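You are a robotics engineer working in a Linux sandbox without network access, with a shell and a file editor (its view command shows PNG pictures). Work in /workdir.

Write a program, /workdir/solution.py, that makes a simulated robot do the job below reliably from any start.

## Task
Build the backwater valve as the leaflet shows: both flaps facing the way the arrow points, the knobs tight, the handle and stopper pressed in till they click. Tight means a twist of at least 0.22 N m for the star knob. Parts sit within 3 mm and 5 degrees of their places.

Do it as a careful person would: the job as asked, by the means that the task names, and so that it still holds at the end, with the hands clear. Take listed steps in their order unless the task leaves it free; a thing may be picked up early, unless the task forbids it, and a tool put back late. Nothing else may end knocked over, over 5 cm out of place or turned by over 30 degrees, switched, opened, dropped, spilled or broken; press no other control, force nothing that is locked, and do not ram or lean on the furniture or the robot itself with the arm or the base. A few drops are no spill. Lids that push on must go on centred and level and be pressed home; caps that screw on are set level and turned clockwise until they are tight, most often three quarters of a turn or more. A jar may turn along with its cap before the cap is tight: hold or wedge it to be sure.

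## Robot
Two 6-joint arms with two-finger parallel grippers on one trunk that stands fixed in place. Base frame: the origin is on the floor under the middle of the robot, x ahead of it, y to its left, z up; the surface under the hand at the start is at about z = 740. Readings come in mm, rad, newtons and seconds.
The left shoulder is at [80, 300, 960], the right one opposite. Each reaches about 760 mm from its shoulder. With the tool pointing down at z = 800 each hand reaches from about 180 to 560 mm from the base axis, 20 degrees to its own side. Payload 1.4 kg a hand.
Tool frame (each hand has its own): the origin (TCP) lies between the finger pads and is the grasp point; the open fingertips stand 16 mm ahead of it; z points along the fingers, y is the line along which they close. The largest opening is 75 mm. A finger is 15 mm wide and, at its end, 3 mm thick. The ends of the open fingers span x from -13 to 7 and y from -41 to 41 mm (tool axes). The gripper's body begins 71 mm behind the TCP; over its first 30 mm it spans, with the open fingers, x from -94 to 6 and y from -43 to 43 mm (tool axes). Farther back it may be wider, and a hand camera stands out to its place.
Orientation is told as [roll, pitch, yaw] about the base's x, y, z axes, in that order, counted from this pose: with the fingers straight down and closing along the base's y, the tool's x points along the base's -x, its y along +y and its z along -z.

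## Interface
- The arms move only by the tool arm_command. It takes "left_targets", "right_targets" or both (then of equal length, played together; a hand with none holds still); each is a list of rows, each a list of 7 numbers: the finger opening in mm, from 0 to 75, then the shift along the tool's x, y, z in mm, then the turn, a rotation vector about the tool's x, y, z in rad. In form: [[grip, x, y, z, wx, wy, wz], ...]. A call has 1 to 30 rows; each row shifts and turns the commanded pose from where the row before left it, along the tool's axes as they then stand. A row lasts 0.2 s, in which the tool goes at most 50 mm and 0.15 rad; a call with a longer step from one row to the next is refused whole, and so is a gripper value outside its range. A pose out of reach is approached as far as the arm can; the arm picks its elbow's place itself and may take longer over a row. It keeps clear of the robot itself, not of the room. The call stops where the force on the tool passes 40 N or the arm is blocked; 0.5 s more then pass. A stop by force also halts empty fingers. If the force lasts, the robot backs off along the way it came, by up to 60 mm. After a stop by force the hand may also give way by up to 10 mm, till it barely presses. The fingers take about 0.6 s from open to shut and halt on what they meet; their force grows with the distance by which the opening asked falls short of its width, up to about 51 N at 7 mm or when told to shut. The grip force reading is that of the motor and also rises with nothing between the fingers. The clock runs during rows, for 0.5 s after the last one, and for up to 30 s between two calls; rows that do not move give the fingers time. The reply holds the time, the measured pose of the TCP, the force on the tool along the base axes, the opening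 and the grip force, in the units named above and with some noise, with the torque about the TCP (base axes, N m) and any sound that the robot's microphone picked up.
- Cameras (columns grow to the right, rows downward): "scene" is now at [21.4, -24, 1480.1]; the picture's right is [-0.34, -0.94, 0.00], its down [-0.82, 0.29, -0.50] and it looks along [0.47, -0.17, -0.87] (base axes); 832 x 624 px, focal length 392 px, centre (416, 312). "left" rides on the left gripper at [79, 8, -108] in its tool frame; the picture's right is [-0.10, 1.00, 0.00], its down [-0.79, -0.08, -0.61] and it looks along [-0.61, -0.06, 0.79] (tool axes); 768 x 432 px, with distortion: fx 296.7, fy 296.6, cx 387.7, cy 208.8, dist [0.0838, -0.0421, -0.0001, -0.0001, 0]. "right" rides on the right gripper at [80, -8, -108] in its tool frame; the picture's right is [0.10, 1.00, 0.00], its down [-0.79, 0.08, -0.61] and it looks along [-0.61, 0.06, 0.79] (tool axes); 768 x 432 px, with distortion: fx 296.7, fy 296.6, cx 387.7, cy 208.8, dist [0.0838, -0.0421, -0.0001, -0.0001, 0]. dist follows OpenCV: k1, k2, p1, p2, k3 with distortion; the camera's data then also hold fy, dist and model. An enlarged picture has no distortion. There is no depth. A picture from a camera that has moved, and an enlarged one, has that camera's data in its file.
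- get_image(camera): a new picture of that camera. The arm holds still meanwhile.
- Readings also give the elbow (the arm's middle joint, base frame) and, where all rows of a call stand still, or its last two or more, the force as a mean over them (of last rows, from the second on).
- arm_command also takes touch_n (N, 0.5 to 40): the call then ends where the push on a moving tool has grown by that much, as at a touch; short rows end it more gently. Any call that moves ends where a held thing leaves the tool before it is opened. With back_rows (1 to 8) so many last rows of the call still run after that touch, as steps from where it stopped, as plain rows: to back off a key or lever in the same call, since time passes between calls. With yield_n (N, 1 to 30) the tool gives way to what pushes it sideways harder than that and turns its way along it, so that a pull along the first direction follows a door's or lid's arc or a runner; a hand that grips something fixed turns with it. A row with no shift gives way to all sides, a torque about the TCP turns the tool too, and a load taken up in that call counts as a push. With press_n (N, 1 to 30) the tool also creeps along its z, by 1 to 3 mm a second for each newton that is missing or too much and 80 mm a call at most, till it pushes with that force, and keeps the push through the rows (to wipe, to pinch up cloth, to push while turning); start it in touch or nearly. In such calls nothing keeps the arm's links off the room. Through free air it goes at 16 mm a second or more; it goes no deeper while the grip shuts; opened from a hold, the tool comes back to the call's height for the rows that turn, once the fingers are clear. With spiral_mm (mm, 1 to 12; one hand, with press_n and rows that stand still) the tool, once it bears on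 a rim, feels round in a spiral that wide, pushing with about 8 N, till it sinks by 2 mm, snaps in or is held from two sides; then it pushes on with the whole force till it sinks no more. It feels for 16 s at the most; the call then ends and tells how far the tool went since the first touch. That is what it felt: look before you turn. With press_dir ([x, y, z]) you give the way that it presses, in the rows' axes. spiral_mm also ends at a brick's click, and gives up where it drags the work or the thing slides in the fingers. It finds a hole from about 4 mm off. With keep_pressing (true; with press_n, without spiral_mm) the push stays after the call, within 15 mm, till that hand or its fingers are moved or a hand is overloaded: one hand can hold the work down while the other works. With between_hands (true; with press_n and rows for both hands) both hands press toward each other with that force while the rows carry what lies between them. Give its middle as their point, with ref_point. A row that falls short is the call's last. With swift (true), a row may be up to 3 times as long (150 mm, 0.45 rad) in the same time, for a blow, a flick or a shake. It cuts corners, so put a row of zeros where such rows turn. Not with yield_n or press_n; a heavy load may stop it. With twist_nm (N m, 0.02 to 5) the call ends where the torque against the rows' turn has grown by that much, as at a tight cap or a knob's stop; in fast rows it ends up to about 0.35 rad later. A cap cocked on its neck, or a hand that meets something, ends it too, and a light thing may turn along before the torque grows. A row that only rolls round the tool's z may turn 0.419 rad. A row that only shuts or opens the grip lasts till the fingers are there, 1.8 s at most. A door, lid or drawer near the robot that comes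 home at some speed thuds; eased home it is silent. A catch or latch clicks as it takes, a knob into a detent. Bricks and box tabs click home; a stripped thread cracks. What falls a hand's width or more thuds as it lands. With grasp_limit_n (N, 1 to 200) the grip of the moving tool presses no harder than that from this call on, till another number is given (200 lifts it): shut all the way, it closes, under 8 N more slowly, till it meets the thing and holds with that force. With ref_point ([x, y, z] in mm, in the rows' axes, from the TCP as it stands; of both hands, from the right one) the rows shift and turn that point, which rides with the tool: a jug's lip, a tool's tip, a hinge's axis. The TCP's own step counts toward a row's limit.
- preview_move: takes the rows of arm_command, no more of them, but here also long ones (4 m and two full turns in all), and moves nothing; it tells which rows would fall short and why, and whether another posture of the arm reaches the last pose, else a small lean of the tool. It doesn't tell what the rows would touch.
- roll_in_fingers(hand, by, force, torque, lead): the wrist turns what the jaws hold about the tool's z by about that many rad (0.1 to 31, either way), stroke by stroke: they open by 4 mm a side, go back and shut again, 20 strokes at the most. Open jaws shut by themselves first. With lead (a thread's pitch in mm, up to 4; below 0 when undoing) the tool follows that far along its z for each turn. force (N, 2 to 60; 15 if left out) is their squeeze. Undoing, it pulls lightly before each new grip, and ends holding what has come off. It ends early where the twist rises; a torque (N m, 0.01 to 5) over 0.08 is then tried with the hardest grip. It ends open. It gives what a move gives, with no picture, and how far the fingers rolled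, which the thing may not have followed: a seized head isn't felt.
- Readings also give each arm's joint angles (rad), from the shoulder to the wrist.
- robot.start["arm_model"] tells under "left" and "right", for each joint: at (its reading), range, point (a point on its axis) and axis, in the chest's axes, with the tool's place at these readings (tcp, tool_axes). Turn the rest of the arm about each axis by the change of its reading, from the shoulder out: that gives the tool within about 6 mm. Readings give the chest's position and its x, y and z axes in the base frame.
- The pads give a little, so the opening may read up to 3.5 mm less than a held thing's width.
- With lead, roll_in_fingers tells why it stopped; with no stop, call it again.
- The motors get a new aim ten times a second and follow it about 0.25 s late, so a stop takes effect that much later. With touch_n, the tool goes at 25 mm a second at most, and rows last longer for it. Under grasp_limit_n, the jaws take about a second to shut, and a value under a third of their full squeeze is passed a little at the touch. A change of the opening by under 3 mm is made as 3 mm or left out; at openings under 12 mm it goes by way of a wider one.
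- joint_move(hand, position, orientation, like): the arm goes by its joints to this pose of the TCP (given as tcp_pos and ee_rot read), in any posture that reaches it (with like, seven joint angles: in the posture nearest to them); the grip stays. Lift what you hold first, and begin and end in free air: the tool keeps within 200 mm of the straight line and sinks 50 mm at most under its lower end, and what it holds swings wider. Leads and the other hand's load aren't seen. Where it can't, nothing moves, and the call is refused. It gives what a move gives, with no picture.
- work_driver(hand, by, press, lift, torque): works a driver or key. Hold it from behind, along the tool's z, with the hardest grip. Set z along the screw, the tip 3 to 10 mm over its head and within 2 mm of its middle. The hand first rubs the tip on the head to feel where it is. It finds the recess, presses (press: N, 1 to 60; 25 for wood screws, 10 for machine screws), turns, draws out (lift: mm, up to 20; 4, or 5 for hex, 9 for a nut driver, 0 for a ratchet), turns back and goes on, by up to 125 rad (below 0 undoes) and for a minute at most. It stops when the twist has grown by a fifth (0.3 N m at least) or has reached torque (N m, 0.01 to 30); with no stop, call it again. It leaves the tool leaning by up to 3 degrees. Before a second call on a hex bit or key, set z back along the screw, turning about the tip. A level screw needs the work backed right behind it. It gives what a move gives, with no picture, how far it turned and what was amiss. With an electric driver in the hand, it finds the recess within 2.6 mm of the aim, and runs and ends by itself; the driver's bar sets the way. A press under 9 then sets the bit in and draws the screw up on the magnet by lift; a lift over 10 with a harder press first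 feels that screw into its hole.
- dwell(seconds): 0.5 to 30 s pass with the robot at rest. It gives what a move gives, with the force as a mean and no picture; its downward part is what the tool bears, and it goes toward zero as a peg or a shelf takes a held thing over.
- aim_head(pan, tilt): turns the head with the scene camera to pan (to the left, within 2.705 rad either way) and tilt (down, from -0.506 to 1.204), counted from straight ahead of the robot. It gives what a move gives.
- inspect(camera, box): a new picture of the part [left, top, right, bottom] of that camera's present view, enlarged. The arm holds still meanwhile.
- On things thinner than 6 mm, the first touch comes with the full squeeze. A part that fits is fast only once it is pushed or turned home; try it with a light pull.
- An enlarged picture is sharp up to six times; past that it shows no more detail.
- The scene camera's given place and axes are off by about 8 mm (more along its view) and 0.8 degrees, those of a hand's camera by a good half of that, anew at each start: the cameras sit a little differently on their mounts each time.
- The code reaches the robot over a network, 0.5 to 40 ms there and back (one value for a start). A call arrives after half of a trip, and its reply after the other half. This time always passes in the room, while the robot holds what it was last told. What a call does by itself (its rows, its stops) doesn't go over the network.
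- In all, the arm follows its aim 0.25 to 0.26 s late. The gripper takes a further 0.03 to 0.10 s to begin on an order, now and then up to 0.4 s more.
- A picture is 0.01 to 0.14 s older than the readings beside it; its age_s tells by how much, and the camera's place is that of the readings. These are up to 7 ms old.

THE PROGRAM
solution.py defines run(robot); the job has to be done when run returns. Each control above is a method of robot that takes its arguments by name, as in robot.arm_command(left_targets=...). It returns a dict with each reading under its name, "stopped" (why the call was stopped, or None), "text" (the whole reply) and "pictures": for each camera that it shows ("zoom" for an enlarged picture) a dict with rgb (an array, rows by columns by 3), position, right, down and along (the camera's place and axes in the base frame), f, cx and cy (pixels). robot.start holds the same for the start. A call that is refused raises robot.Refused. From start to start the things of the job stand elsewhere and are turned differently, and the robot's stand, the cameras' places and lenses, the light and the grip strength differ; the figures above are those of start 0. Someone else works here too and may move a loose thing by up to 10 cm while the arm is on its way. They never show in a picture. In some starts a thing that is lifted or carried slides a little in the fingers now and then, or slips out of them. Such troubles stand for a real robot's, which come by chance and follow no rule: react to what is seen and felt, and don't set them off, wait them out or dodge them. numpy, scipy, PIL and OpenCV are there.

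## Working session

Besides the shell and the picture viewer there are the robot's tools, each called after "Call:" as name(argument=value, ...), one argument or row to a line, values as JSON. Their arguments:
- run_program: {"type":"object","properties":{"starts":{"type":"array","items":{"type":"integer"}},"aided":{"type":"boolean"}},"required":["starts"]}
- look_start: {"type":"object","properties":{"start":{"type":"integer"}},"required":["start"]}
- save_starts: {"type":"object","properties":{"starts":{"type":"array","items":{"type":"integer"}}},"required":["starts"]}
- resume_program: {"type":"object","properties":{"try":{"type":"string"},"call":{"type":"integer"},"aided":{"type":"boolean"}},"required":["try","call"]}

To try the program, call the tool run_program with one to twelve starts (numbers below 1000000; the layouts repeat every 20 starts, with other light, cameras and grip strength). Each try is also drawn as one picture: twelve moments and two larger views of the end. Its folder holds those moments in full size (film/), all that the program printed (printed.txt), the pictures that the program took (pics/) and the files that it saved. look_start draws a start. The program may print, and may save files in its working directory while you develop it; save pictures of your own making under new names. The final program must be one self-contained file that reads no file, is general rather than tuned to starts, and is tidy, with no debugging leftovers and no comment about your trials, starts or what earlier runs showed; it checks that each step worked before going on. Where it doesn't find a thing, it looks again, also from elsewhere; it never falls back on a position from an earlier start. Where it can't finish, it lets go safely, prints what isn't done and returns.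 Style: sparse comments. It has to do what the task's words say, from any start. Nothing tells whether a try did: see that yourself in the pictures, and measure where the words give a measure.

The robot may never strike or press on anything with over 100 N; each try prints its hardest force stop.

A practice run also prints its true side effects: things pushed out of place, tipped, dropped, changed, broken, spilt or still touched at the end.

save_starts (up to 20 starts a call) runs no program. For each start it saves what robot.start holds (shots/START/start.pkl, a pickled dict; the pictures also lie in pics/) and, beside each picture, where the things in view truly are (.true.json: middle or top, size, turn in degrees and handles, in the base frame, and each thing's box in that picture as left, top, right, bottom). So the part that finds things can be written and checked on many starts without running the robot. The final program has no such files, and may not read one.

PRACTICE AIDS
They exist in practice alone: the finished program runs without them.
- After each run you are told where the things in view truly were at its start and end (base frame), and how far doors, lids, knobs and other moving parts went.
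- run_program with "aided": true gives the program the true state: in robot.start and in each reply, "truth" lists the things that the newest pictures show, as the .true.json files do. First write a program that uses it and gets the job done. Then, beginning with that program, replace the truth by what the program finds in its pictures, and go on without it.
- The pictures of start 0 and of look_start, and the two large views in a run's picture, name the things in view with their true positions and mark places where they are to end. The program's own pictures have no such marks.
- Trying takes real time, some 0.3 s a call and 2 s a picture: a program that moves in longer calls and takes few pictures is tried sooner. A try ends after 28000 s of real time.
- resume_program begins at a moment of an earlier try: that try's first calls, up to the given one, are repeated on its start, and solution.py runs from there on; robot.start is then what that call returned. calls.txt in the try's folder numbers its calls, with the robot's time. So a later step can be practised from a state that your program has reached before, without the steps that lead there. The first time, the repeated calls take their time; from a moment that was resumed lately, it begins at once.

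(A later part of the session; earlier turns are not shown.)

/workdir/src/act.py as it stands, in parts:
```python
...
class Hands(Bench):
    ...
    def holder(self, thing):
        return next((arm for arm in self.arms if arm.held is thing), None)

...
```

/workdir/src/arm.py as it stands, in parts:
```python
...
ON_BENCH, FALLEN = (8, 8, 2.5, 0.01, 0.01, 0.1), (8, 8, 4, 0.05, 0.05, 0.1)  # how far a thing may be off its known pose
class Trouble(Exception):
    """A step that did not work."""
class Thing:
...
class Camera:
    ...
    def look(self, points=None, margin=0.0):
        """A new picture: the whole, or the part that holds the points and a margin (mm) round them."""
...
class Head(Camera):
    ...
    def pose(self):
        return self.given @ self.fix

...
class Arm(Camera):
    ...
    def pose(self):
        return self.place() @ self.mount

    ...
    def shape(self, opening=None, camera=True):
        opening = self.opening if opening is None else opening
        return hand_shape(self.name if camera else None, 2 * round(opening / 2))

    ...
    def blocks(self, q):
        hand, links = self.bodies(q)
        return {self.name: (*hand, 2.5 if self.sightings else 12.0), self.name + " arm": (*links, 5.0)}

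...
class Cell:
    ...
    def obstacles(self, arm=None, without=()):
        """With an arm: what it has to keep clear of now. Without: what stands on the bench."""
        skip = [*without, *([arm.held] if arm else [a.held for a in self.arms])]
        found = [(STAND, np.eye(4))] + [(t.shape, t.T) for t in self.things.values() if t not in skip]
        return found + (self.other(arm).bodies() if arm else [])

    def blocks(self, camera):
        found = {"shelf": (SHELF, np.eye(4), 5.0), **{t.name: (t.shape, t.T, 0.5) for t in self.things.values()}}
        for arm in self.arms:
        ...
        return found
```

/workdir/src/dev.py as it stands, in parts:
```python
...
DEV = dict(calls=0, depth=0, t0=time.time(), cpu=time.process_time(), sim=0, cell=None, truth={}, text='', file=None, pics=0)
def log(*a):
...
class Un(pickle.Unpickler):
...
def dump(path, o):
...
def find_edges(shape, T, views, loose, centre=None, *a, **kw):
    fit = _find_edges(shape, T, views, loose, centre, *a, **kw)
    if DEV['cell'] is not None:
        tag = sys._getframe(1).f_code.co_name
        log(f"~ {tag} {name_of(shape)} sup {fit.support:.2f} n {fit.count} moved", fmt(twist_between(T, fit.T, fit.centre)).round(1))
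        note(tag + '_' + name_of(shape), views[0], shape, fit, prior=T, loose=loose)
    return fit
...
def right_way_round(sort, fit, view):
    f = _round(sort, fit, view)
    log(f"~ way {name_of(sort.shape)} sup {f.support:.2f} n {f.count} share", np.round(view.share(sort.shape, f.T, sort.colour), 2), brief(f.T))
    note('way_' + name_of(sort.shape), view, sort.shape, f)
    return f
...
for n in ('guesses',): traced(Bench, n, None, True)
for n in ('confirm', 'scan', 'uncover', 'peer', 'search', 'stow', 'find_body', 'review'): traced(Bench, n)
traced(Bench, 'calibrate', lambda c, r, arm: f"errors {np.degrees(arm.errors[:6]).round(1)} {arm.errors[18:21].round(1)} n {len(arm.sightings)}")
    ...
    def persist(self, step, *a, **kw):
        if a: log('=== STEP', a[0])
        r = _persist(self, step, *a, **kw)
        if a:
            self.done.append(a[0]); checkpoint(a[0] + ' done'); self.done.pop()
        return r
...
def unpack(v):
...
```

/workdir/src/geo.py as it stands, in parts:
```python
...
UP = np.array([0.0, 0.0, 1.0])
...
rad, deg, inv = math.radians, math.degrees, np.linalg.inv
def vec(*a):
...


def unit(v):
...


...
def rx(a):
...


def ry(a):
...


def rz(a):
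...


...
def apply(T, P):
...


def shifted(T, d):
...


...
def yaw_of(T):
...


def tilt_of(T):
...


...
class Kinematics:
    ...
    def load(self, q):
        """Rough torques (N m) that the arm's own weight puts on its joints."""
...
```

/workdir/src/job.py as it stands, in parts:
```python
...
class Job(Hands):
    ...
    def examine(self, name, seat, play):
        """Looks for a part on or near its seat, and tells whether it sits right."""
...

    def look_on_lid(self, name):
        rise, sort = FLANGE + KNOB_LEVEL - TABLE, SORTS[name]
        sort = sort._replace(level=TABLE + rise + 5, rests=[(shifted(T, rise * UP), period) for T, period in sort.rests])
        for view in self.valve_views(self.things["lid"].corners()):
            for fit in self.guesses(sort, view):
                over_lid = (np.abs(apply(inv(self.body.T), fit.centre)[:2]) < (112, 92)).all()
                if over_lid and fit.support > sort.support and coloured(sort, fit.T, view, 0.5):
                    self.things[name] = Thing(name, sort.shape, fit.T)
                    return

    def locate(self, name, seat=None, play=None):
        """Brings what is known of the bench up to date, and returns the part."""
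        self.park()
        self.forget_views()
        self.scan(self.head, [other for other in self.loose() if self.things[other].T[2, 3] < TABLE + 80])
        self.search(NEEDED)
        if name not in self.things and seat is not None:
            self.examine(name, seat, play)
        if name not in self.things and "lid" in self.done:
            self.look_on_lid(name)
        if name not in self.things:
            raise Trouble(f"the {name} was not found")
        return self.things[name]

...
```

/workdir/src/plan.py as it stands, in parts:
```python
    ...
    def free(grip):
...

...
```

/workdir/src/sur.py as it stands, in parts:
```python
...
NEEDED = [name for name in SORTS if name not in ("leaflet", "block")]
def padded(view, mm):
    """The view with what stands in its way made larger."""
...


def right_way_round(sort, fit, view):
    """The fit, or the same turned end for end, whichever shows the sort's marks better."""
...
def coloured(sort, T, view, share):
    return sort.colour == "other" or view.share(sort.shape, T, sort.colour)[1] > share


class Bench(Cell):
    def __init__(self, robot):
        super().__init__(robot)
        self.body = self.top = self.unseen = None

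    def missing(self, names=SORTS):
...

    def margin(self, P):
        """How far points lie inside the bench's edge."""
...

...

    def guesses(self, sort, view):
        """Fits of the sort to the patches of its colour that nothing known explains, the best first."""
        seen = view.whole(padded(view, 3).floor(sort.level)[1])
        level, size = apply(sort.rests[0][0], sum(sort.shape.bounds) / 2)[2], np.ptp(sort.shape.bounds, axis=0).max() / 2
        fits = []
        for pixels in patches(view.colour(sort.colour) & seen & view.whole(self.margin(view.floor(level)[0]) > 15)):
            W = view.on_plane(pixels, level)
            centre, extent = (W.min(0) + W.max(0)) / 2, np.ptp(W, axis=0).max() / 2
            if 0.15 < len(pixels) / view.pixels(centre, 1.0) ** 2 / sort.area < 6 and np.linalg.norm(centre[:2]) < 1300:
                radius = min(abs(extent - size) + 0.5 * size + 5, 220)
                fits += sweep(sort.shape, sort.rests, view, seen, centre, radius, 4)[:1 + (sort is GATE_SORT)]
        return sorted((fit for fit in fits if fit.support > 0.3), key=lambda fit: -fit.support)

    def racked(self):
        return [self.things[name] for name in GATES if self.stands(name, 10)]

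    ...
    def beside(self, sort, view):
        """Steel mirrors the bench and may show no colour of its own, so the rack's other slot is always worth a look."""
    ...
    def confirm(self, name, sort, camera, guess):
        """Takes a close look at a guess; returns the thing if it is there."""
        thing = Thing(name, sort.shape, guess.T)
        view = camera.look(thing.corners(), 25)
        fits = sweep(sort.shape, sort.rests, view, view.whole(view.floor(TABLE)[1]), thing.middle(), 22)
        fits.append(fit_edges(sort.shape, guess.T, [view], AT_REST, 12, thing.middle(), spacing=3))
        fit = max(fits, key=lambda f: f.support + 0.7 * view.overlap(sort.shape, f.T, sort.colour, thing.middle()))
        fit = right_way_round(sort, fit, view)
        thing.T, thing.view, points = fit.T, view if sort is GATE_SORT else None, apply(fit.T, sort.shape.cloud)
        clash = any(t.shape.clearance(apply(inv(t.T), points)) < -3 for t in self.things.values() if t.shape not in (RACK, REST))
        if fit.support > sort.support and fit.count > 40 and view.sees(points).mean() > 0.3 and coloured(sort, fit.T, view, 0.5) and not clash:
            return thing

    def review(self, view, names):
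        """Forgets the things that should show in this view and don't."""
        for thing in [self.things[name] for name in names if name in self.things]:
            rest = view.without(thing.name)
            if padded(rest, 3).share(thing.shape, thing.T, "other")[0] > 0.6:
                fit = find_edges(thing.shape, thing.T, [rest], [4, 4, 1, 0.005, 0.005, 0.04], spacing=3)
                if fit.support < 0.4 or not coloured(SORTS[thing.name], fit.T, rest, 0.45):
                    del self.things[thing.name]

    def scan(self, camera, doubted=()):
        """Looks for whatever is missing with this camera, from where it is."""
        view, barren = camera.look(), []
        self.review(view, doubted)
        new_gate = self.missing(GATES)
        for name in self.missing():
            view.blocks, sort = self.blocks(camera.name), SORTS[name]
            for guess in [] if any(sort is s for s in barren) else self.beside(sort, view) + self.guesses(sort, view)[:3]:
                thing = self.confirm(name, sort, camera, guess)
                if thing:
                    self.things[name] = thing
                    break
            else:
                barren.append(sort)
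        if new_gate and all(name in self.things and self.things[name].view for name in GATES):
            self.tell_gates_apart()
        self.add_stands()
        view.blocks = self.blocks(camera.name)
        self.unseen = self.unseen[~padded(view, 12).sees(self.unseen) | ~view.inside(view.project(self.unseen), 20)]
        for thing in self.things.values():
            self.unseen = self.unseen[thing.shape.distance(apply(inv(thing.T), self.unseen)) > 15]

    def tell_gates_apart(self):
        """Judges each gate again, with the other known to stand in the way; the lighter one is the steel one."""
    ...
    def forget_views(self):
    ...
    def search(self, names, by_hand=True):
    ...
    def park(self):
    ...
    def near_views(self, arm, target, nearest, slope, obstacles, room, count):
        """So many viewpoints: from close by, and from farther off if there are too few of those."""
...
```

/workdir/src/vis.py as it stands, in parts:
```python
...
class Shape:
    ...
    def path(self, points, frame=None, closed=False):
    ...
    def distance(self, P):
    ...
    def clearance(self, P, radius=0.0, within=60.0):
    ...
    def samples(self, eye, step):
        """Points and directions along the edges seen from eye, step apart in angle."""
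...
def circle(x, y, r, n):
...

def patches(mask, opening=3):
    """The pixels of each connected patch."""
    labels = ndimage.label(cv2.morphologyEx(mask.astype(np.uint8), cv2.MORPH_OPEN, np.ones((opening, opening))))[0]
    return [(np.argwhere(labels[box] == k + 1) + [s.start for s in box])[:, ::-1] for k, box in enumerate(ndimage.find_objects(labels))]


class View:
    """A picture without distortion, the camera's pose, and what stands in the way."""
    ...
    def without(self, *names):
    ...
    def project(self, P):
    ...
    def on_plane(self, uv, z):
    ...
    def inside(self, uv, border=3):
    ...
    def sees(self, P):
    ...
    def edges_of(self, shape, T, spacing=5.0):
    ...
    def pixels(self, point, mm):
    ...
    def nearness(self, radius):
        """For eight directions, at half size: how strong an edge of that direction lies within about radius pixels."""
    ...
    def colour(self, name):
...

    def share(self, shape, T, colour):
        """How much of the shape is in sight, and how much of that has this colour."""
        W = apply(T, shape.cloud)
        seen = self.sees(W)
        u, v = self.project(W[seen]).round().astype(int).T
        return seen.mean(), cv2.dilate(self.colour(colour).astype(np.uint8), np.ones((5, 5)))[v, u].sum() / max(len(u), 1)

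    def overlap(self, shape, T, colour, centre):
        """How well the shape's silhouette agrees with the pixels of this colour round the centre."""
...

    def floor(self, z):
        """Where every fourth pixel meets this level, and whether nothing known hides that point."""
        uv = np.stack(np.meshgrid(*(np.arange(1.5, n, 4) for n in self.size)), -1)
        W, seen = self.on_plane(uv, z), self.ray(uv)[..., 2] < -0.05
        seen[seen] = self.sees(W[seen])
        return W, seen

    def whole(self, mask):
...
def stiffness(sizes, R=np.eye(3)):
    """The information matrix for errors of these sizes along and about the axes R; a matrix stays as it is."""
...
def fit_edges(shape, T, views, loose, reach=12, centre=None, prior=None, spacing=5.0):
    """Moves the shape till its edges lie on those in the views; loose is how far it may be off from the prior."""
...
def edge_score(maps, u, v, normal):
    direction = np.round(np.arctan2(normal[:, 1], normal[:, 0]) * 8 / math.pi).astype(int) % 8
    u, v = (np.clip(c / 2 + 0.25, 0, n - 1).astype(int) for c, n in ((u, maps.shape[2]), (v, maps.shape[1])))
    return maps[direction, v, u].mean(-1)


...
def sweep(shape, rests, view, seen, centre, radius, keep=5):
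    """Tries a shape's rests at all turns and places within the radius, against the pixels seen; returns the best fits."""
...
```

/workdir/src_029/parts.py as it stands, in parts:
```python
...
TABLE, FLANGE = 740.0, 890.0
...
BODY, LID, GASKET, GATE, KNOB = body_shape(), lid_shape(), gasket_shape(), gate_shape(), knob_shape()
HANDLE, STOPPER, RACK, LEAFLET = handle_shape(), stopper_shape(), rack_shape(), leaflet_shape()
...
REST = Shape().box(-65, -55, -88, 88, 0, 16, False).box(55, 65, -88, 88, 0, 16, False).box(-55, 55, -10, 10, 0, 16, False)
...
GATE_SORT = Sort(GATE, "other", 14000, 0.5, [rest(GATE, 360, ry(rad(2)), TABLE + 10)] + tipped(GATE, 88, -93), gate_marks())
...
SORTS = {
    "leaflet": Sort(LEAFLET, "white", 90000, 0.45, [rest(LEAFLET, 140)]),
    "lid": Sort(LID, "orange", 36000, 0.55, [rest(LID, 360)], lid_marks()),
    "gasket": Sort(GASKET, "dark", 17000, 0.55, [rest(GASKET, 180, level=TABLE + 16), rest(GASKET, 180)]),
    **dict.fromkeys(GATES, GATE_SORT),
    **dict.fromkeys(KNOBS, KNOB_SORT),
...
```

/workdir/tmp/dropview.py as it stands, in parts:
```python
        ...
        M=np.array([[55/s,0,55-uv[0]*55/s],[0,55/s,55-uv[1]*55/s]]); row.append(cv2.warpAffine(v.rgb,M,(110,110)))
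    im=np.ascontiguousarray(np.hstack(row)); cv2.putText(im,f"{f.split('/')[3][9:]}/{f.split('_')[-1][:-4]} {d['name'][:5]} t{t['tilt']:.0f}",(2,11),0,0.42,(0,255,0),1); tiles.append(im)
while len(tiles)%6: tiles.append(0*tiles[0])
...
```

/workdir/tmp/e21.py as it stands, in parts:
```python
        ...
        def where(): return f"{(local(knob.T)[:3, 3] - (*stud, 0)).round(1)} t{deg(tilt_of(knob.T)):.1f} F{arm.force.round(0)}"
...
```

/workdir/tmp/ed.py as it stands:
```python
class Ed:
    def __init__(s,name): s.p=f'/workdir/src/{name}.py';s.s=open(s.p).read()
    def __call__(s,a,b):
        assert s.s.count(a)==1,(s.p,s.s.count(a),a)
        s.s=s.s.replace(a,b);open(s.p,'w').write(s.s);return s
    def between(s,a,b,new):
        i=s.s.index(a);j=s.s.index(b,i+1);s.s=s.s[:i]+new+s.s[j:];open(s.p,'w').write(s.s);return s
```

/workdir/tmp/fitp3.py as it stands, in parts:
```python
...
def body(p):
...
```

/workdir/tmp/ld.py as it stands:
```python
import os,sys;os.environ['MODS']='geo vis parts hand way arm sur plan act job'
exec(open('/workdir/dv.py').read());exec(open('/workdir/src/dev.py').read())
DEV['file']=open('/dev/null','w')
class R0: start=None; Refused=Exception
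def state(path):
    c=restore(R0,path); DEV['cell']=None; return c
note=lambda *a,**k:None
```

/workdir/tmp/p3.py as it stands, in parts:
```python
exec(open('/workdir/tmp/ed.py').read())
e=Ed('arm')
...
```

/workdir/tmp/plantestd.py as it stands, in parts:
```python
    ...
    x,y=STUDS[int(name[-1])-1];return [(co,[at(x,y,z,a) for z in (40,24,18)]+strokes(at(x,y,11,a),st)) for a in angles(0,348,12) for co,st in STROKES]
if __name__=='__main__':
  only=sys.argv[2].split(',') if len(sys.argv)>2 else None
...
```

View /workdir/tmp/a.jpg

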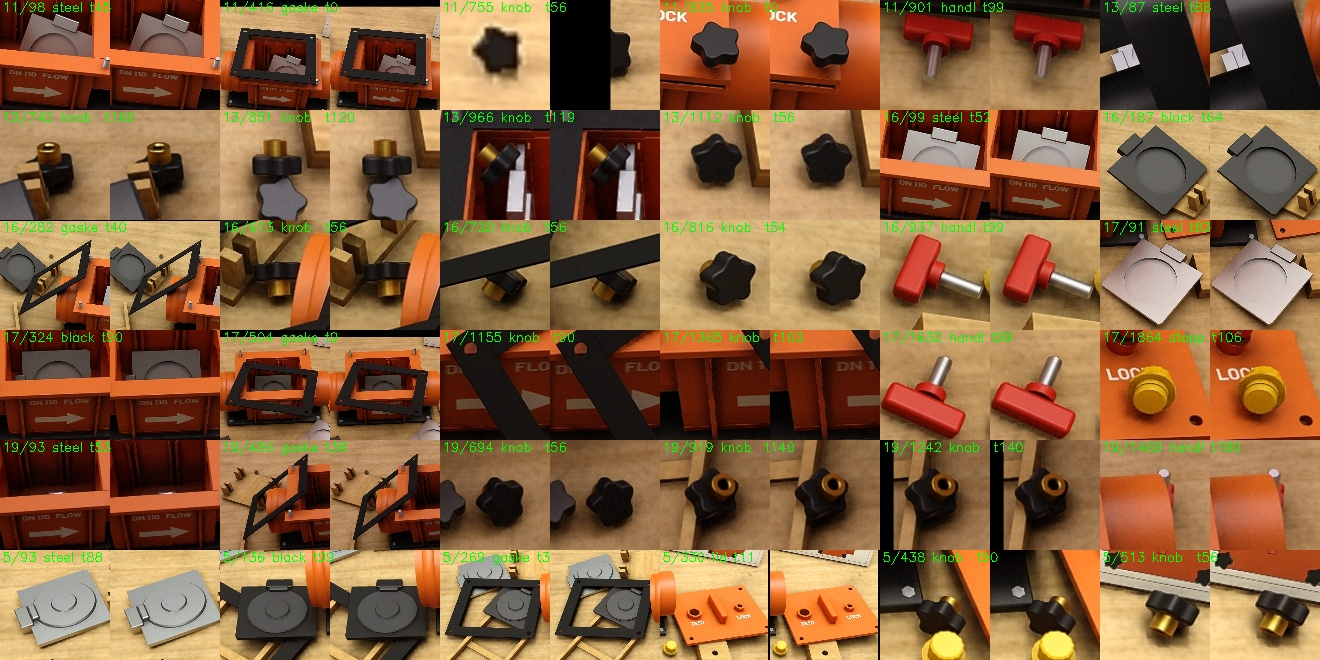

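```bash
cd /workdir && python3 - <<'EOF'
exec(open('/workdir/tmp/ld.py').read())
import glob
n=[]
for f in sorted(glob.glob('/workdir/runs/030_start*/drop_*.pkl')):
    u=Un(open(f,'rb'));u.robot=None;d=u.load(); n.append(len(d['views']))
print(n)
print(d['truth'], [v.T[:3,3].round() for v in d['views']], d['at'])
c=d['cell']; print(c.top[0][:3,3], c.top[1], c.body.T[:3,3], deg(yaw_of(c.body.T)))
arm=min(c.arms,key=lambda a: math.dist(a.kin.base,d['at'])); print(len(c.near_views(arm,d['at'],300,0.75,c.obstacles(arm),70,2)))
EOF
grep -n -B6 "DROP LANDED" runs/030_start5/log.txt | head -16 | cut -c1-170
```

```text
[2, 2, 2, 2, 2, 2, 2, 2, 2, 2, 2, 2, 2, 2, 2, 2, 2, 2, 2, 2, 2, 2, 2, 2, 2, 2, 2, 2, 2, 2, 2, 2, 2, 2, 2, 2, 2, 2, 2, 2, 2, 2, 2, 2, 2, 2, 2, 2, 2, 2, 2, 2, 2]
[{'name': 'steel flap gate', 'centre': [721.0, 315.0, 748.0], 'size': [19.0, 124.0, 130.0], 'yaw': -65.0, 'tilt': 88, 'foot_top_z': [736.0, 760.0]}] [array([  28.,   -6., 1477.]), array([  28.,   -6., 1477.])] [658.66 122.9  780.  ]
[671.26 -47.18 740.  ] [645.21 378.64] [562.34 -44.78 890.  ] -90.79235979404622
0
202-  89   185s   clear_off left
203-  90   186s     L fingers 14.00 -> None | at [-156.9   57.7  203.6] lag [ 0.2 -0.1 -0.7] open 14.0 F [ 0. -1.  1.] Tq [0.01 0.01 0.02] 
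204-  91   192s     L travel [ 1.2 -0.3  1.7  1.2  0.   0. ] -> None | at [-578.3 -416.7  196.1] lag [1.  0.7 2.4] open 14.0 F [ 0. -1. -1.] Tq [0.01 0.   0.01] 
205-  91   192s   clear_off right
206-  91   192s   clear_off left
207-  91   192s   clear_off right
208:  93   192s DROP LANDED [([721.0, 315.0, 748.0], [-362.0, 154.0, -142.0], -65.0, 88)]
--
340- 131   276s   clear_off left
341- 131   276s   clear_off right
342- 132   277s     R fingers 14.00 -> None | at [-45.1  -8.4 118.3] lag [ 0.  -0.5  0.9] open 14.0 F [-0. -0. -1.] Tq [-0.01  0.01  0.  ] 
343- 134   285s     R travel [-1.2 -0.3  1.7  1.2  0.   0. ] -> None | at [ 493.3 -415.7  187.2] lag [ 2.  -1.6 -2.7] open 14.0 F [-1.  0.  0.] Tq [ 0.02 -0.04  0.  ] 
344- 134   285s   clear_off left
345- 134   285s   clear_off right
346: 136   285s DROP LANDED [([537.0, 188.0, 763.0], [-232.0, -29.0, -127.0], -36.0, 99)]
--
```

```bash
cd /workdir && cat > tmp/p1.py <<'EOF'
exec(open('/workdir/tmp/ed.py').read())
e=Ed('vis')
e('''    direction = np.round(np.arctan2(normal[:, 1], normal[:, 0]) * 8 / math.pi).astype(int) % 8''','''    direction = np.round(np.arctan2(normal[..., 1], normal[..., 0]) * 8 / math.pi).astype(int) % 8''')
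e.s+='''

def tumble(shape, view, mask, centre, keep):
    """Tries a shape any way up and about as far off as the centre, against the edges by the mask; returns the best fits."""
    middle, size, scale = sum(shape.bounds) / 2, math.dist(*shape.bounds) / 2, view.pixels(centre, 1.0)
    reach, back = next((r for r in (3, 4, 6, 8, 12, 16) if 8 * r > size * scale), 24), view.T[:3, 3] - centre
    maps, found = view.nearness(reach) * cv2.dilate(mask.astype(np.uint8), np.ones((reach, reach)))[::2, ::2], []
    spins = rz(math.atan2(back[1], back[0])) @ ry(math.acos(unit(back)[2])) @ np.array([rz(a) for a in np.arange(36) * math.pi / 18])
    grid = vec(*itertools.product(range(-6, 7), range(-6, 7), [0])) @ spins[0].T * size / 8
    grid = grid[np.linalg.norm(grid, axis=1) < 0.8 * size]
    moves = (view.project(centre + grid) - view.project(centre))[:, None, None]
    for k in range(150):
        R = spins @ ry(math.acos(1 - (k + 0.5) / 75)) @ rz(2.4 * k)
        P, D = shape.samples(middle + back @ R[0], size / np.linalg.norm(back) / 8)
        uv, ahead = (view.project(centre + (P + step * D - middle) @ R.transpose(0, 2, 1)) for step in (0, 0.1))
        score = edge_score(maps, *np.moveaxis(uv + moves, -1, 0), (ahead - uv)[..., ::-1] * (1, -1)) * len(P) ** 0.3
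        at, spin = np.unravel_index(score.argmax(), score.shape)
        found.append((score.max(), pose(centre + grid[at] - R[spin] @ middle, R[spin])))
    loose = stiffness((size / 12, size / 12, np.linalg.norm(back) / 20, 0.15, 0.15, 0.08), spins[0])
    return [find_edges(shape, T, [view], loose, keep=2, spacing=4) for _, T in sorted(found, key=lambda f: -f[0])[:keep]]
'''
open(e.p,'w').write(e.s)
EOF
python3 tmp/p1.py
cat > tmp/tumb.py <<'EOF'
import sys; A=sys.argv; sys.argv=A[:1]
exec(open('/workdir/tmp/ld.py').read())
import glob
tiles=[]
for f in sorted(glob.glob('/workdir/runs/030_start*/drop_*.pkl'),key=lambda f:(f.split('/')[3],int(f.split('_')[-1][:-4]))):
    u=Un(open(f,'rb'));u.robot=None;d=u.load(); tag=f"{f.split('/')[3][9:]}/{f.split('_')[-1][:-4]}"
    if tag not in A[1].split(','): continue
    t=d['truth'][0]; sort=SORTS[d['name']]; shape=sort.shape; c=d['cell']
    v=unpack(d['views'][1]); p=np.array(t['centre']); size=math.dist(*shape.bounds)/2
    t0=time.time(); fits=[]
    seed=v.on_plane(v.project(p+np.random.normal(size=3)*size*0.15),760)
    for z in (765,835,905):
        fits+=tumble(shape,v,v.colour(sort.colour),v.on_plane(v.project(seed),z),5)
    m=lambda f:f.support+0.7*v.overlap(shape,f.T,sort.colour,seed)
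    fits.sort(key=lambda f:-m(f)); f0=fits[0]
    print(tag,d['name'],'t',t['tilt'],f'{time.time()-t0:.0f}s',' | '.join(f"{m(f):.2f} s{f.support:.2f} n{f.count} t{deg(tilt_of(f.T)):.0f} d{(apply(f.T,sum(shape.bounds)/2)-p).round()}" for f in fits[:2]),flush=True)
    im=v.rgb.copy()
    for uu,vv in v.edges_of(shape,f0.T,2)[1]: im[int(round(vv)),int(round(uu))]=(0,255,0)
    uv=v.project(p); s=v.pixels(p,size*1.15); M=np.array([[100/s,0,100-uv[0]*100/s],[0,100/s,100-uv[1]*100/s]]); im=cv2.warpAffine(im,M,(200,200)); cv2.putText(im,tag,(2,11),0,0.42,(0,255,255),1); tiles.append(im)
while len(tiles)%6: tiles.append(0*tiles[0])
cv2.imwrite('/workdir/tmp/a.jpg',np.vstack([np.hstack(tiles[i:i+6]) for i in range(0,len(tiles),6)])[...,::-1])
EOF
timeout 570 python3 tmp/tumb.py 11/98,13/742,13/851,16/99,16/187,16/282,17/91,17/504,19/456,19/919,5/136,5/330
```

```text
11/98 steel gate t 45 4s 0.86 s0.72 n138 t109 d[-49.  22. -26.] | 0.81 s0.69 n137 t98 d[-44.  24. -40.]
13/742 knob 1 t 160 3s 0.99 s0.73 n34 t167 d[-35. -61.  65.] | 0.98 s0.71 n36 t167 d[-15. -20.  20.]
13/851 knob 2 t 120 3s 1.09 s0.70 n63 t36 d[-31. -21.  23.] | 1.06 s0.67 n62 t36 d[-31. -24.  24.]
16/99 steel gate t 52 4s 0.88 s0.76 n129 t111 d[-40.   2. -45.] | 0.85 s0.75 n118 t102 d[-42.   4. -55.]
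16/187 black gate t 64 4s 1.31 s0.83 n334 t64 d[-1.  0. -5.] | 1.31 s0.83 n334 t64 d[-1.  0. -5.]
16/282 gasket t 40 5s 0.98 s0.75 n530 t140 d[-2. -3. -2.] | 0.98 s0.75 n564 t40 d[-3. -3. -0.]
17/91 steel gate t 83 4s 0.97 s0.72 n339 t83 d[-2.  3. -4.] | 0.97 s0.71 n336 t83 d[-2.  3. -4.]
17/504 gasket t 9 4s 1.21 s0.87 n720 t171 d[-3.  4. -1.] | 1.21 s0.87 n721 t171 d[-3.  4. -1.]
19/456 gasket t 38 4s 1.16 s0.73 n544 t38 d[ 3. -3. -2.] | 1.15 s0.73 n509 t142 d[ 4. -3. -3.]
19/919 knob 2 t 140 3s 1.22 s0.84 n80 t141 d[ 1. -1.  3.] | 1.22 s0.83 n79 t141 d[ 3. -2.  1.]
5/136 black gate t 99 4s 0.93 s0.71 n326 t100 d[-2. -3. -5.] | 0.64 s0.61 n345 t52 d[-136.  -49.   50.]
5/330 lid t 11 5s 1.19 s0.81 n521 t11 d[-12.  -4.  -1.] | 1.19 s0.80 n508 t11 d[-11.  -5.  -2.]
```

View /workdir/tmp/a.jpg

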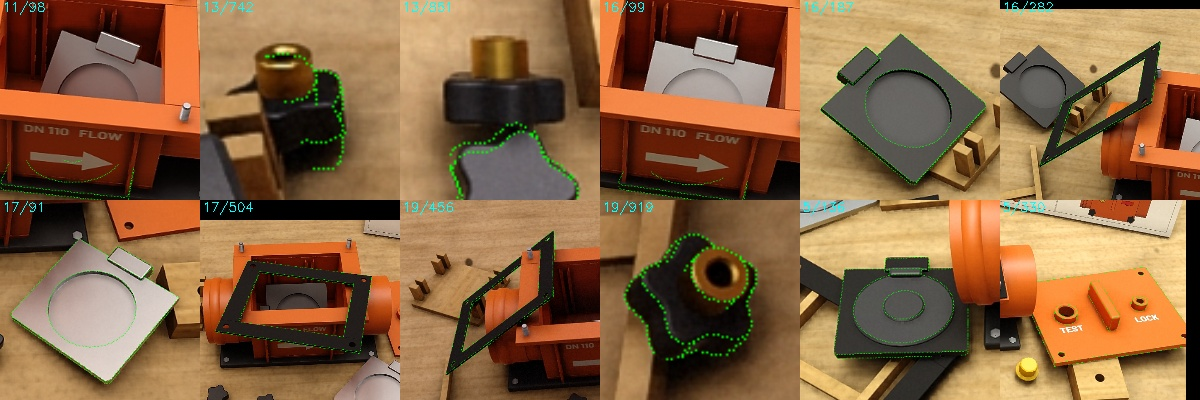

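```bash
cd /workdir && cat > tmp/p1.py <<'EOF'
exec(open('/workdir/tmp/ed.py').read())
e=Ed('vis')
e.between('''    def share(self, shape, T, colour):''','''    def floor(self, z):''','''    def share(self, shape, T, mask):
        """How much of the shape is in sight, and how much of that lies on the mask."""
        W = apply(T, shape.cloud)
        seen = self.sees(W)
        u, v = self.project(W[seen]).round().astype(int).T
        return seen.mean(), widened(mask, 5)[v, u].sum() / max(len(u), 1)

    def silhouette(self, shape, T):
        filled = np.zeros(self.free.shape, np.uint8)
        for corners in shape.corners:
            cv2.fillConvexPoly(filled, cv2.convexHull(self.project(apply(T, corners)).astype(np.int32)), 1)
        return filled

    def overlap(self, shape, T, colour, centre):
        """How well the shape's silhouette agrees with the pixels of this colour round the centre."""
        radius, filled = int(self.pixels(centre, 0.8 * math.dist(*shape.bounds))), self.silhouette(shape, T)
        found = self.colour(colour) * cv2.circle(0 * filled, self.project(centre).astype(int), radius, 1, -1)
        return (found & filled).sum() / max((found | filled).sum(), 1)

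    def enlarged(self, wide, pixels):
        """Pixels of the camera's whole view, as a mask in this one."""
        mask, k = np.zeros(wide.free.shape, np.uint8), self.f / wide.f
        mask[pixels[:, 1], pixels[:, 0]] = 1
        return cv2.warpAffine(widened(mask, 3), np.c_[k * np.eye(2), self.c - k * wide.c], self.free.shape[::-1])

''')
e('''def patches(mask, opening=3):''','''def widened(mask, size):
    return cv2.dilate(mask.astype(np.uint8), np.ones((size, size)))


def patches(mask, opening=3):''')
e('''cv2.dilate(mask.astype(np.uint8), np.ones((reach, reach)))[::2, ::2]''','''widened(mask, reach)[::2, ::2]''')
e=Ed('sur')
e('''view.share(sort.shape, T, sort.colour)[1] > share''','''view.share(sort.shape, T, view.colour(sort.colour))[1] > share''')
e('''padded(rest, 3).share(thing.shape, thing.T, "other")[0] > 0.6''','''padded(rest, 3).sees(apply(thing.T, thing.shape.cloud)).mean() > 0.6''')
e('''self.body = self.top = self.unseen = None''','''self.body = self.top = self.unseen = self.before = None''')
e.between('''    def guesses(self, sort, view):''','''    def racked(self):''','''    def traces(self, sort, view, seen):
        """The patches of the sort's colour and about its size among the pixels seen, each with its place and radius."""
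        level = apply(sort.rests[0][0], sum(sort.shape.bounds) / 2)[2]
        for pixels in patches(view.colour(sort.colour) & seen & view.whole(self.margin(view.floor(level)[0]) > 15)):
            W = view.on_plane(pixels, level)
            centre = (W.min(0) + W.max(0)) / 2
            if 0.15 < len(pixels) / view.pixels(centre, 1.0) ** 2 / sort.area < 6 and np.linalg.norm(centre[:2]) < 1300:
                yield pixels, centre, np.ptp(W, axis=0).max() / 2

    def guesses(self, sort, view):
        """Fits of the sort to the patches of its colour that nothing known explains, the best first."""
        seen, size, fits = view.whole(padded(view, 3).floor(sort.level)[1]), np.ptp(sort.shape.bounds, axis=0).max() / 2, []
        for _, centre, extent in self.traces(sort, view, seen):
            radius = min(abs(extent - size) + 0.5 * size + 5, 220)
            fits += sweep(sort.shape, sort.rests, view, seen, centre, radius, 4)[:1 + (sort is GATE_SORT)]
        return sorted((fit for fit in fits if fit.support > 0.3), key=lambda fit: -fit.support)

''')
e.between('''        fit = right_way_round(sort, fit, view)
        thing.T, thing.view, points''','''    def review(self, view, names):''','''        return self.accept(name, fit, view, ON_BENCH)

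    def accept(self, name, fit, view, play):
        sort = SORTS[name]
        fit = right_way_round(sort, fit, view)
        thing = Thing(name, sort.shape, fit.T @ pose(3 * UP, rx(math.pi)) if sort.shape is GASKET and fit.T[2, 2] < 0 else fit.T, play)
        thing.view, points = view if sort is GATE_SORT else None, apply(fit.T, sort.shape.cloud)
        clash = any(t.shape.clearance(apply(inv(t.T), points)) < -4 for t in self.things.values() if t.shape not in (RACK, REST))
        if fit.support > sort.support and fit.count > 40 and view.sees(points).mean() > 0.3 and coloured(sort, fit.T, view, 0.5) and not clash:
            return thing

    def resting_gap(self, points):
        return min(points[:, 2].min() - TABLE, *(shape.clearance(apply(inv(T), points), within=20) for shape, T in self.obstacles()))

    def bedded(self, shape, fit, view):
        """The fit, moved along the line of sight until it lies on the bench or on something known."""
        ray, points = unit(fit.centre - view.T[:3, 3]), apply(fit.T, shape.cloud)
        by = min(range(-60, 61, 2), key=lambda by: abs(self.resting_gap(points + by * ray)) + abs(by) * math.dist(*shape.bounds) / 800)
        loose = np.linalg.inv(np.diag([9, 9, 0.2, 0.01, 0.01, 0.01]))
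        return fit_edges(shape, shifted(fit.T, by * ray), [view], loose, 8, fit.centre + by * ray, spacing=3)

    def rummage(self, name, camera, wide):
        """Looks for a fallen thing, any way up and also on others, where the bench is bare or the picture has changed."""
        sort, seen = SORTS[name], wide.whole(padded(wide, 3).floor(TABLE)[1])
        shape, size = sort.shape, math.dist(*sort.shape.bounds) / 2
        if camera is self.head:
            changed = np.linalg.norm(wide.tone - self.before.tone, axis=2) > 0.2
            seen = changed & wide.whole(padded(wide.without(*self.things), 8).floor(TABLE)[1])
        for pixels, centre, _ in sorted(self.traces(sort, wide, seen), key=lambda trace: -len(trace[0]))[:3]:
            middles = [wide.on_plane(wide.project(centre), TABLE + z) for z in (25, 95, 165) if TABLE + z + size < wide.T[2, 3]]
            view = camera.look(middles or centre, 1.5 * size)
            mask = view.enlarged(wide, pixels) * view.colour(sort.colour)

            def merit(fit):
                return fit.support + view.share(shape, fit.T, mask)[1] * (view.silhouette(shape, fit.T) & mask).sum() / (mask.sum() + 1)

            loose = sorted((fit for middle in middles for fit in tumble(shape, view, mask, middle, 5)), key=merit)[-5:]
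            fits = [(merit(fit) + 0.08, fit) for fit in sweep(shape, sort.rests, view, widened(mask, 25), centre, 0.7 * size)]
            for fit in (self.bedded(shape, fit, view) for fit in loose):
                fits.append((merit(fit) - abs(self.resting_gap(apply(fit.T, shape.cloud))) / 30, fit))
            best, fit = max(fits, key=lambda option: option[0], default=(0, None))
            thing = best > 1.0 and self.accept(name, fit, view, FALLEN)
            if thing:
                return thing

''')
e.between('''        for name in self.missing():
            view.blocks''','''        if new_gate and all''','''        for name in (name for name in self.missing() if not any(SORTS[name] is sort for sort in barren)):
            view.blocks = self.blocks(camera.name)
            thing = self.before and name in NEEDED and self.rummage(name, camera, view) or self.find(name, camera, view)
            if thing:
                self.things[name] = thing
            else:
                barren.append(SORTS[name])
''')
e('''    def scan(self, camera, doubted=()):''','''    def find(self, name, camera, view):
        sort = SORTS[name]
        for guess in self.beside(sort, view) + self.guesses(sort, view)[:3]:
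            thing = self.confirm(name, sort, camera, guess)
            if thing:
                return thing

    def scan(self, camera, doubted=()):''')
e('''            self.unseen = self.unseen[thing.shape.distance(apply(inv(thing.T), self.unseen)) > 15]
''','''            self.unseen = self.unseen[thing.shape.distance(apply(inv(thing.T), self.unseen)) > 15]
        return view
''')
e('''SORTS[name]
        shape, size''','''SORTS[name]
        shape, size''') if 0 else None
e=Ed('job')
e.between('''    def look_on_lid(self, name):''','''        if name not in self.things:
            raise Trouble(f"the {name} was not found")''','''    def locate(self, name, seat=None, play=None):
        """Brings what is known of the bench up to date, and returns the part."""
        self.park()
        self.forget_views()
        if name not in self.things and seat is not None:
            self.examine(name, seat, play)
        view = self.scan(self.head, [other for other in self.loose() if self.things[other].T[2, 3] < TABLE + 80])
        self.search(NEEDED)
        if not self.before or name in self.things and not self.holder(self.things[name]):
            self.before = view
''')
e=Ed('dev')
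e('''view.share(sort.shape, f.T, sort.colour)''','''view.share(sort.shape, f.T, view.colour(sort.colour))''')
e('''('confirm', 'scan',''','''('confirm', 'rummage', 'scan',''')
e('''    if DEV['cell'] is not None:
        tag = sys._getframe(1).f_code.co_name
''','''    tag = sys._getframe(1).f_code.co_name
    if DEV['cell'] is not None and tag not in ('tumble', '<listcomp>') or DEV['cell'] is not None and sys._getframe(2).f_code.co_name != 'tumble' and tag != 'tumble':
''')
EOF
python3 tmp/p1.py; grep -n "\.share(\|sort.level\|level=" src/*.py | grep -v wayd | cut -c1-140; ls runs/030_start11/pics | head -5; ls runs/030_start11/pics | wc -l; head -3 runs/030_start11/calls.txt
```

```text
src/dev.py:105:    log(f"~ way {name_of(sort.shape)} sup {f.support:.2f} n {f.count} share", np.round(view.share(sort.shape, f.T, view.colou
src/parts.py:127:def rest(shape, period, R=np.eye(3), level=TABLE):
src/parts.py:143:    "gasket": Sort(GASKET, "dark", 17000, 0.55, [rest(GASKET, 180, level=TABLE + 16), rest(GASKET, 180)]),
src/sur.py:31:    return sort.colour == "other" or view.share(sort.shape, T, view.colour(sort.colour))[1] > share
src/sur.py:67:        seen, size, fits = view.whole(padded(view, 3).floor(sort.level)[1]), np.ptp(sort.shape.bounds, axis=0).max() / 2, []
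src/sur.py:126:                return fit.support + view.share(shape, fit.T, mask)[1] * (view.silhouette(shape, fit.T) & mask).sum() / (mask
000_left.json
000_left.png
000_right.json
000_right.png
000_scene.json
1040
1 2.0 s arm_command
2 3.5 s arm_command
3 7.1 s arm_command
```

```bash
cd /workdir && cat > tmp/p1.py <<'EOF'
exec(open('/workdir/tmp/ed.py').read())
e=Ed('sur')
e('''padded(view, 3).floor(sort.level)[1]''','''padded(view, 3).floor(TABLE)[1]''')
e('''            seen = changed & wide.whole(''','''            seen |= changed & wide.whole(''')
e=Ed('parts')
e('''"shape colour area support rests marks level", defaults=[None, TABLE])''','''"shape colour area support rests marks", defaults=[None])''')
e=Ed('job')
e('''        view = self.scan(self.head, [other''','''        self.scan(self.head, [other''')
e('''        if not self.before or name in self.things and not self.holder(self.things[name]):
            self.before = view
''','')
e('''            if name not in self.done:
                self.persist(step, name, *arguments)
                self.done.append(name)
''','''            self.before = self.head.look()
            self.persist(step, name, *arguments)
            self.done.append(name)
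''')
e=Ed('sur')
e('''self.unseen)) > 15]
        return view
''','''self.unseen)) > 15]
''')
e=Ed('dev')
e('''                    job.persist(step, name, *arguments); job.done.append(name)''','''                    job.before = job.head.look(); job.persist(step, name, *arguments); job.done.append(name)''')
EOF
python3 tmp/p1.py; ls runs/030_start11/pics | sed -n '60,70p' | tr '\n' ' '; grep -c "" runs/030_start11/calls.txt; cat runs/030_start11/pics/$(ls runs/030_start11/pics | grep scene.json | sed -n 3p) | cut -c1-400; grep -n "get_image\|inspect" runs/030_start11/calls.txt | head -4
```

```text
056_zoom.png 059_zoom.json 059_zoom.png 061_zoom.json 061_zoom.png 064_zoom.json 064_zoom.png 068_zoom.json 068_zoom.png 071_zoom.json 071_zoom.png 1021
{"position": [38.6, 9.6, 1496.0], "right": [0.113, -0.9936, 0.0], "down": [-0.7467, -0.0849, -0.6597], "along": [0.6554, 0.0746, -0.7516], "f": 352.8, "cx": 416.0, "cy": 312.0, "age_s": 0.05}
7:7 14.2 s get_image
8:8 15.0 s inspect
9:9 15.6 s get_image
10:10 15.9 s inspect
```

```bash
cd /workdir && cat > tmp/rum.py <<'EOF'
import sys; A=sys.argv; sys.argv=A[:1]
exec(open('/workdir/tmp/ld.py').read())
import glob,json
RUN=os.environ.get('RUN','030'); tiles=[]
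def cases():
  for f in sorted(glob.glob(f'/workdir/runs/{RUN}_start*/drop_*.pkl'),key=lambda f:(f.split('/')[3],int(f.split('_')[-1][:-4]))):
    tag=f"{f.split('/')[3][9:]}/{f.split('_')[-1][:-4]}"
    if A[1]!='all' and tag not in A[1].split(',') and tag.split('/')[0] not in A[1].split(','): continue
    u=Un(open(f,'rb'));u.robot=None;d=u.load()
    if d['truth'] and d['truth'][0]['centre'][2]>700: yield f,tag,d
def prepare(f,d):
    c=d['cell']; wide,zoom=map(unpack,d['views'][:2]); n=int(f.split('_')[-1][:-4]); D=os.path.dirname(f)
    L=open(D+'/log.txt').read().split('\n'); step=max(int(l.split()[0]) for l in L if '=== STEP' in l and int(l.split()[0])<n)
    pic=min((p for p in glob.glob(D+'/pics/*_scene.png') if int(os.path.basename(p).split('_')[0])>step),key=lambda p:int(os.path.basename(p).split('_')[0]))
    c.before=View(dict(json.load(open(pic[:-3]+'json')),rgb=cv2.imread(pic)[...,::-1]),wide.T)
    def look(points=None,margin=0):
        box=None if points is None else c.head.box(np.atleast_2d(points),margin)
        if box is None: v=copy.copy(wide)
        else:
            k=832/(box[2]-box[0]); f_,c_=wide.f*k,(wide.c+.5-box[:2])*k-.5
            ims=[cv2.warpAffine(s.rgb,np.c_[f_/s.f*np.eye(2),c_-f_/s.f*s.c],(832,624),flags=cv2.INTER_CUBIC) for s in (wide,zoom)]
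            m=cv2.erode(cv2.warpAffine(np.ones((624,832),np.uint8),np.c_[f_/zoom.f*np.eye(2),c_-f_/zoom.f*zoom.c],(832,624)),np.ones((9,9)))
            v=View(dict(rgb=np.where(m[...,None]>0,ims[1],ims[0]),f=f_,cx=c_[0]+.5,cy=c_[1]+.5),wide.T)
        v.blocks=c.blocks('scene'); return v
    c.head.look=look; return c,zoom,wide
if __name__=='__main__' or 1:
  for f,tag,d in cases():
    c,v,wide=prepare(f,d); t=d['truth'][0]; name=d['name']; p=np.array(t['centre']); shape=SORTS[name].shape; size=math.dist(*shape.bounds)/2
    t0=time.time(); th=c.rummage(name,c.head,c.head.look()); how='rum'
    if not th: th=c.find(name,c.head,c.head.look()); how='find'
    print(tag,name[:7],'t',t['tilt'],f'{time.time()-t0:.0f}s',th and f"{how} t{deg(tilt_of(th.T)):.0f} d{(th.middle()-p).round().astype(int)}",flush=True)
    if th: c.things[name]=th; del c.head.look; th.view=None; c.before=None; DEV['cell']=c; c.robot=R0; dump(f'/workdir/tmp/found_{RUN}_{tag.replace("/","_")}.pkl',dict(cell=c,name=name)); DEV['cell']=None
    v=v if v.inside(v.project(p)) else wide; im=v.rgb.copy()
    if th:
        for uu,vv in v.edges_of(shape,th.T,2)[1]: im[int(round(vv)),int(round(uu))]=(0,255,0)
    uv=v.project(p); s=v.pixels(p,size*1.15); M=np.array([[70/s,0,70-uv[0]*70/s],[0,70/s,70-uv[1]*70/s]]); im=cv2.warpAffine(im,M,(140,140)); cv2.putText(im,tag,(2,11),0,0.42,(0,255,255),1); tiles.append(im)
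  while len(tiles)%8: tiles.append(0*tiles[0])
  cv2.imwrite(f'/workdir/tmp/{os.environ.get("OUT","a")}.jpg',np.vstack([np.hstack(tiles[i:i+8]) for i in range(0,len(tiles),8)])[...,::-1])
EOF
(OUT=a timeout 575 python3 tmp/rum.py 11,13,16 > tmp/o1.txt 2>&1 &  OUT=b timeout 575 python3 tmp/rum.py 17,19,5 > tmp/o2.txt 2>&1; wait); tail -30 tmp/o1.txt | paste -sd'|' | cut -c1-1800; tail -30 tmp/o2.txt | paste -sd'|' | cut -c1-1800
```

```text
11/98 steel g t 45 25s None|11/416 gasket t 0 7s rum t0 d[5 0 1]|11/619 lid t 0 7s rum t0 d[3 0 0]|11/688 knob 1 t 180 5s rum t180 d[ 3 -1 -1]|11/755 knob 2 t 56 9s rum t53 d[6 0 1]|11/777 knob 3 t 0 5s rum t0 d[ 2 -1 -1]|11/835 knob 4 t 0 4s rum t1 d[11  0 -6]|11/901 handle t 99 5s rum t98 d[4 1 0]|11/1018 stopper t 0 5s rum t0 d[ 5 -1 -1]|13/87 steel g t 88 22s None|13/414 gasket t 0 0s None|13/621 lid t 180 12s None|13/742 knob 1 t 160 0s None|13/851 knob 2 t 120 6s None|13/966 knob 3 t 119 13s None|13/1112 knob 4 t 56 5s rum t59 d[ 217 -145    1]|13/1406 stopper t 180 5s rum t180 d[ 5  8 -1]|16/99 steel g t 52 24s None|16/187 black g t 64 19s rum t63 d[ 2  2 -9]|16/282 gasket t 40 6s rum t40 d[-2 -3 -1]|16/388 lid t 0 6s rum t0 d[ 0 -3  0]|16/504 knob 1 t 0 10s rum t0 d[-2 -8 -1]|16/613 knob 2 t 56 14s rum t59 d[-7 -4  1]|16/720 knob 3 t 56 11s None|16/816 knob 4 t 54 8s rum t59 d[ 2 -4  0]|16/937 handle t 99 4s rum t98 d[-2 -6  0]
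17/91 steel g t 83 21s rum t84 d[-4  4  0]|17/324 black g t 90 20s rum t84 d[-161 -148  -29]|17/504 gasket t 9 6s rum t9 d[-3  4 -1]|17/1155 knob 2 t 90 16s None|17/1365 knob 3 t 103 18s None|17/1632 handle t 99 5s rum t98 d[-4  4  0]|17/1864 stopper t 106 5s rum t106 d[ 2  0 -8]|19/93 steel g t 53 17s rum t96 d[-56  -3 143]|19/456 gasket t 38 13s None|19/574 lid t 0 6s rum t0 d[-4 -2 -1]|19/694 knob 1 t 56 13s rum t59 d[ 0 -1 -1]|19/919 knob 2 t 140 13s rum t141 d[ 3 -2  2]|19/1242 knob 4 t 140 11s None|19/1469 handle t 180 0s None|5/93 steel g t 88 19s rum t88 d[-3 -7  0]|5/136 black g t 99 18s rum t100 d[-5 -4 -1]|5/269 gasket t 3 6s rum t1 d[ 0 -4 -4]|5/330 lid t 11 6s rum t11 d[-12  -4  -1]|5/438 knob 1 t 90 13s rum t90 d[-10  -5   2]|5/513 knob 2 t 56 12s rum t45 d[-10  -6   1]|5/537 knob 3 t 0 11s rum t0 d[-11  -5  -1]
```

```bash
cd /workdir && cat > tmp/rumd.py <<'EOF'
s=open('/workdir/tmp/rum.py').read()
i=s.index("if __name__")
exec(s[:i])
src=open('/workdir/src/sur.py').read(); j=src.index('    def rummage'); k=src.index('    def review')
import textwrap
code=textwrap.dedent(src[j:k]).replace("        thing = best >","        DBG(view,mask,shape,fits,loose,merit,self)\n        thing = best >")
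def DBG(view,mask,shape,fits,loose,merit,c):
    fits=sorted(fits,key=lambda o:-o[0])
    for m,f in fits[:1]+[(merit(f),f) for f in loose[-1:]]:
        P=apply(f.T,shape.cloud)
        print(f"   m{m:.2f} s{f.support:.2f} n{f.count} t{deg(tilt_of(f.T)):.0f} d{(apply(f.T,sum(shape.bounds)/2)-p).round()} gap{c.resting_gap(P):.0f} vis{view.sees(P).mean():.2f} sh{view.share(shape,f.T,mask)[1]:.2f}")
    im=view.rgb.copy(); im[cv2.morphologyEx(mask.astype(np.uint8),cv2.MORPH_GRADIENT,np.ones((3,3)))>0]=(0,100,255)
    for uu,vv in view.edges_of(shape,fits[0][1].T,2)[1]: cv2.circle(im,(int(uu),int(vv)),2,(0,255,0),-1)
    im=cv2.resize(im,(320,240),interpolation=cv2.INTER_AREA); cv2.putText(im,tag,(2,11),0,0.42,(0,255,255),1); tiles.append(im)
exec(code); Bench.rummage=rummage
for f,tag,d in cases():
    c,v,wide=prepare(f,d); t=d['truth'][0]; name=d['name']; p=np.array(t['centre']); print(tag,name,t['tilt'])
    th=c.rummage(name,c.head,c.head.look())
while len(tiles)%4: tiles.append(0*tiles[0])
cv2.imwrite('/workdir/tmp/a.jpg',np.vstack([np.hstack(tiles[i:i+4]) for i in range(0,len(tiles),4)])[...,::-1])
EOF
timeout 575 python3 tmp/rumd.py 11/98,16/99,13/851,19/456,19/93,13/87
```

```text
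11/98 steel gate 45
   m0.28 s0.20 n495 t2 d[ 53. 228.  11.] gap10 vis0.89 sh0.00
   m0.27 s0.27 n231 t48 d[196. 311.  20.] gap-5 vis0.48 sh0.00
   m0.64 s0.64 n521 t124 d[ 108. -630.   -6.] gap0 vis1.00 sh0.15
   m0.67 s0.67 n371 t122 d[ 142. -664.  -42.] gap-36 vis1.00 sh0.13
   m1.10 s0.23 n69 t93 d[ 93.  -4. -53.] gap-5 vis0.09 sh1.00
   m0.72 s0.52 n22 t133 d[105. -10. -32.] gap-18 vis0.05 sh1.00
13/87 steel gate 88
   m0.61 s0.47 n413 t110 d[ 724. -540.   59.] gap-0 vis1.00 sh0.85
   m0.62 s0.48 n296 t110 d[ 766. -540.   25.] gap-34 vis1.00 sh0.86
   m0.48 s0.35 n606 t117 d[-312.  169.   55.] gap-0 vis1.00 sh0.98
   m0.49 s0.41 n430 t129 d[-315.  182.   35.] gap-14 vis1.00 sh0.84
   m0.64 s0.34 n452 t93 d[481. 241.   2.] gap-0 vis1.00 sh0.74
   m0.57 s0.51 n354 t101 d[497. 282. -42.] gap-78 vis1.00 sh1.00
13/851 knob 2 120
   m1.44 s0.56 n126 t59 d[-2. -4. -5.] gap-3 vis0.95 sh0.92
   m1.45 s0.63 n143 t66 d[-16.  -7.  21.] gap2 vis1.00 sh0.95
16/99 steel gate 52
   m0.30 s0.22 n559 t2 d[ 45. 214.  17.] gap-20 vis0.70 sh0.00
   m0.31 s0.31 n238 t51 d[166. 294.  30.] gap-3 vis0.49 sh0.00
   m0.60 s0.61 n511 t136 d[ 112. -658.   -4.] gap-0 vis1.00 sh0.04
   m0.66 s0.66 n338 t120 d[ 145. -691.  -47.] gap-48 vis1.00 sh0.10
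   m0.99 s0.36 n515 t2 d[ 9. -5. 17.] gap-0 vis0.68 sh1.00
   m0.69 s0.42 n221 t105 d[56. -4. 24.] gap-2 vis0.50 sh0.99
19/93 steel gate 53
   m0.31 s0.23 n598 t2 d[ 56. 220.  13.] gap1 vis0.80 sh0.00
   m0.32 s0.32 n297 t60 d[203. 308.   4.] gap-19 vis0.86 sh0.00
   m0.57 s0.59 n560 t137 d[  99. -659.   -6.] gap1 vis1.00 sh0.08
   m0.68 s0.60 n521 t123 d[ -93. -429.  226.] gap20 vis1.00 sh0.57
   m1.28 s0.57 n692 t96 d[-56.  -3. 143.] gap-1 vis0.97 sh0.80
   m1.30 s0.56 n531 t96 d[-57.  -3. 145.] gap0 vis0.97 sh0.80
19/456 gasket 38
   m0.61 s0.24 n147 t0 d[  80.   14. -115.] gap-3 vis0.21 sh0.52
   m0.53 s0.50 n200 t113 d[  67.  111. -136.] gap-151 vis0.50 sh0.36
   m0.49 s0.25 n279 t0 d[ 159.   17. -115.] gap-3 vis0.42 sh0.20
   m0.73 s0.53 n35 t106 d[ 129.  -46. -121.] gap-141 vis0.13 sh0.83
```

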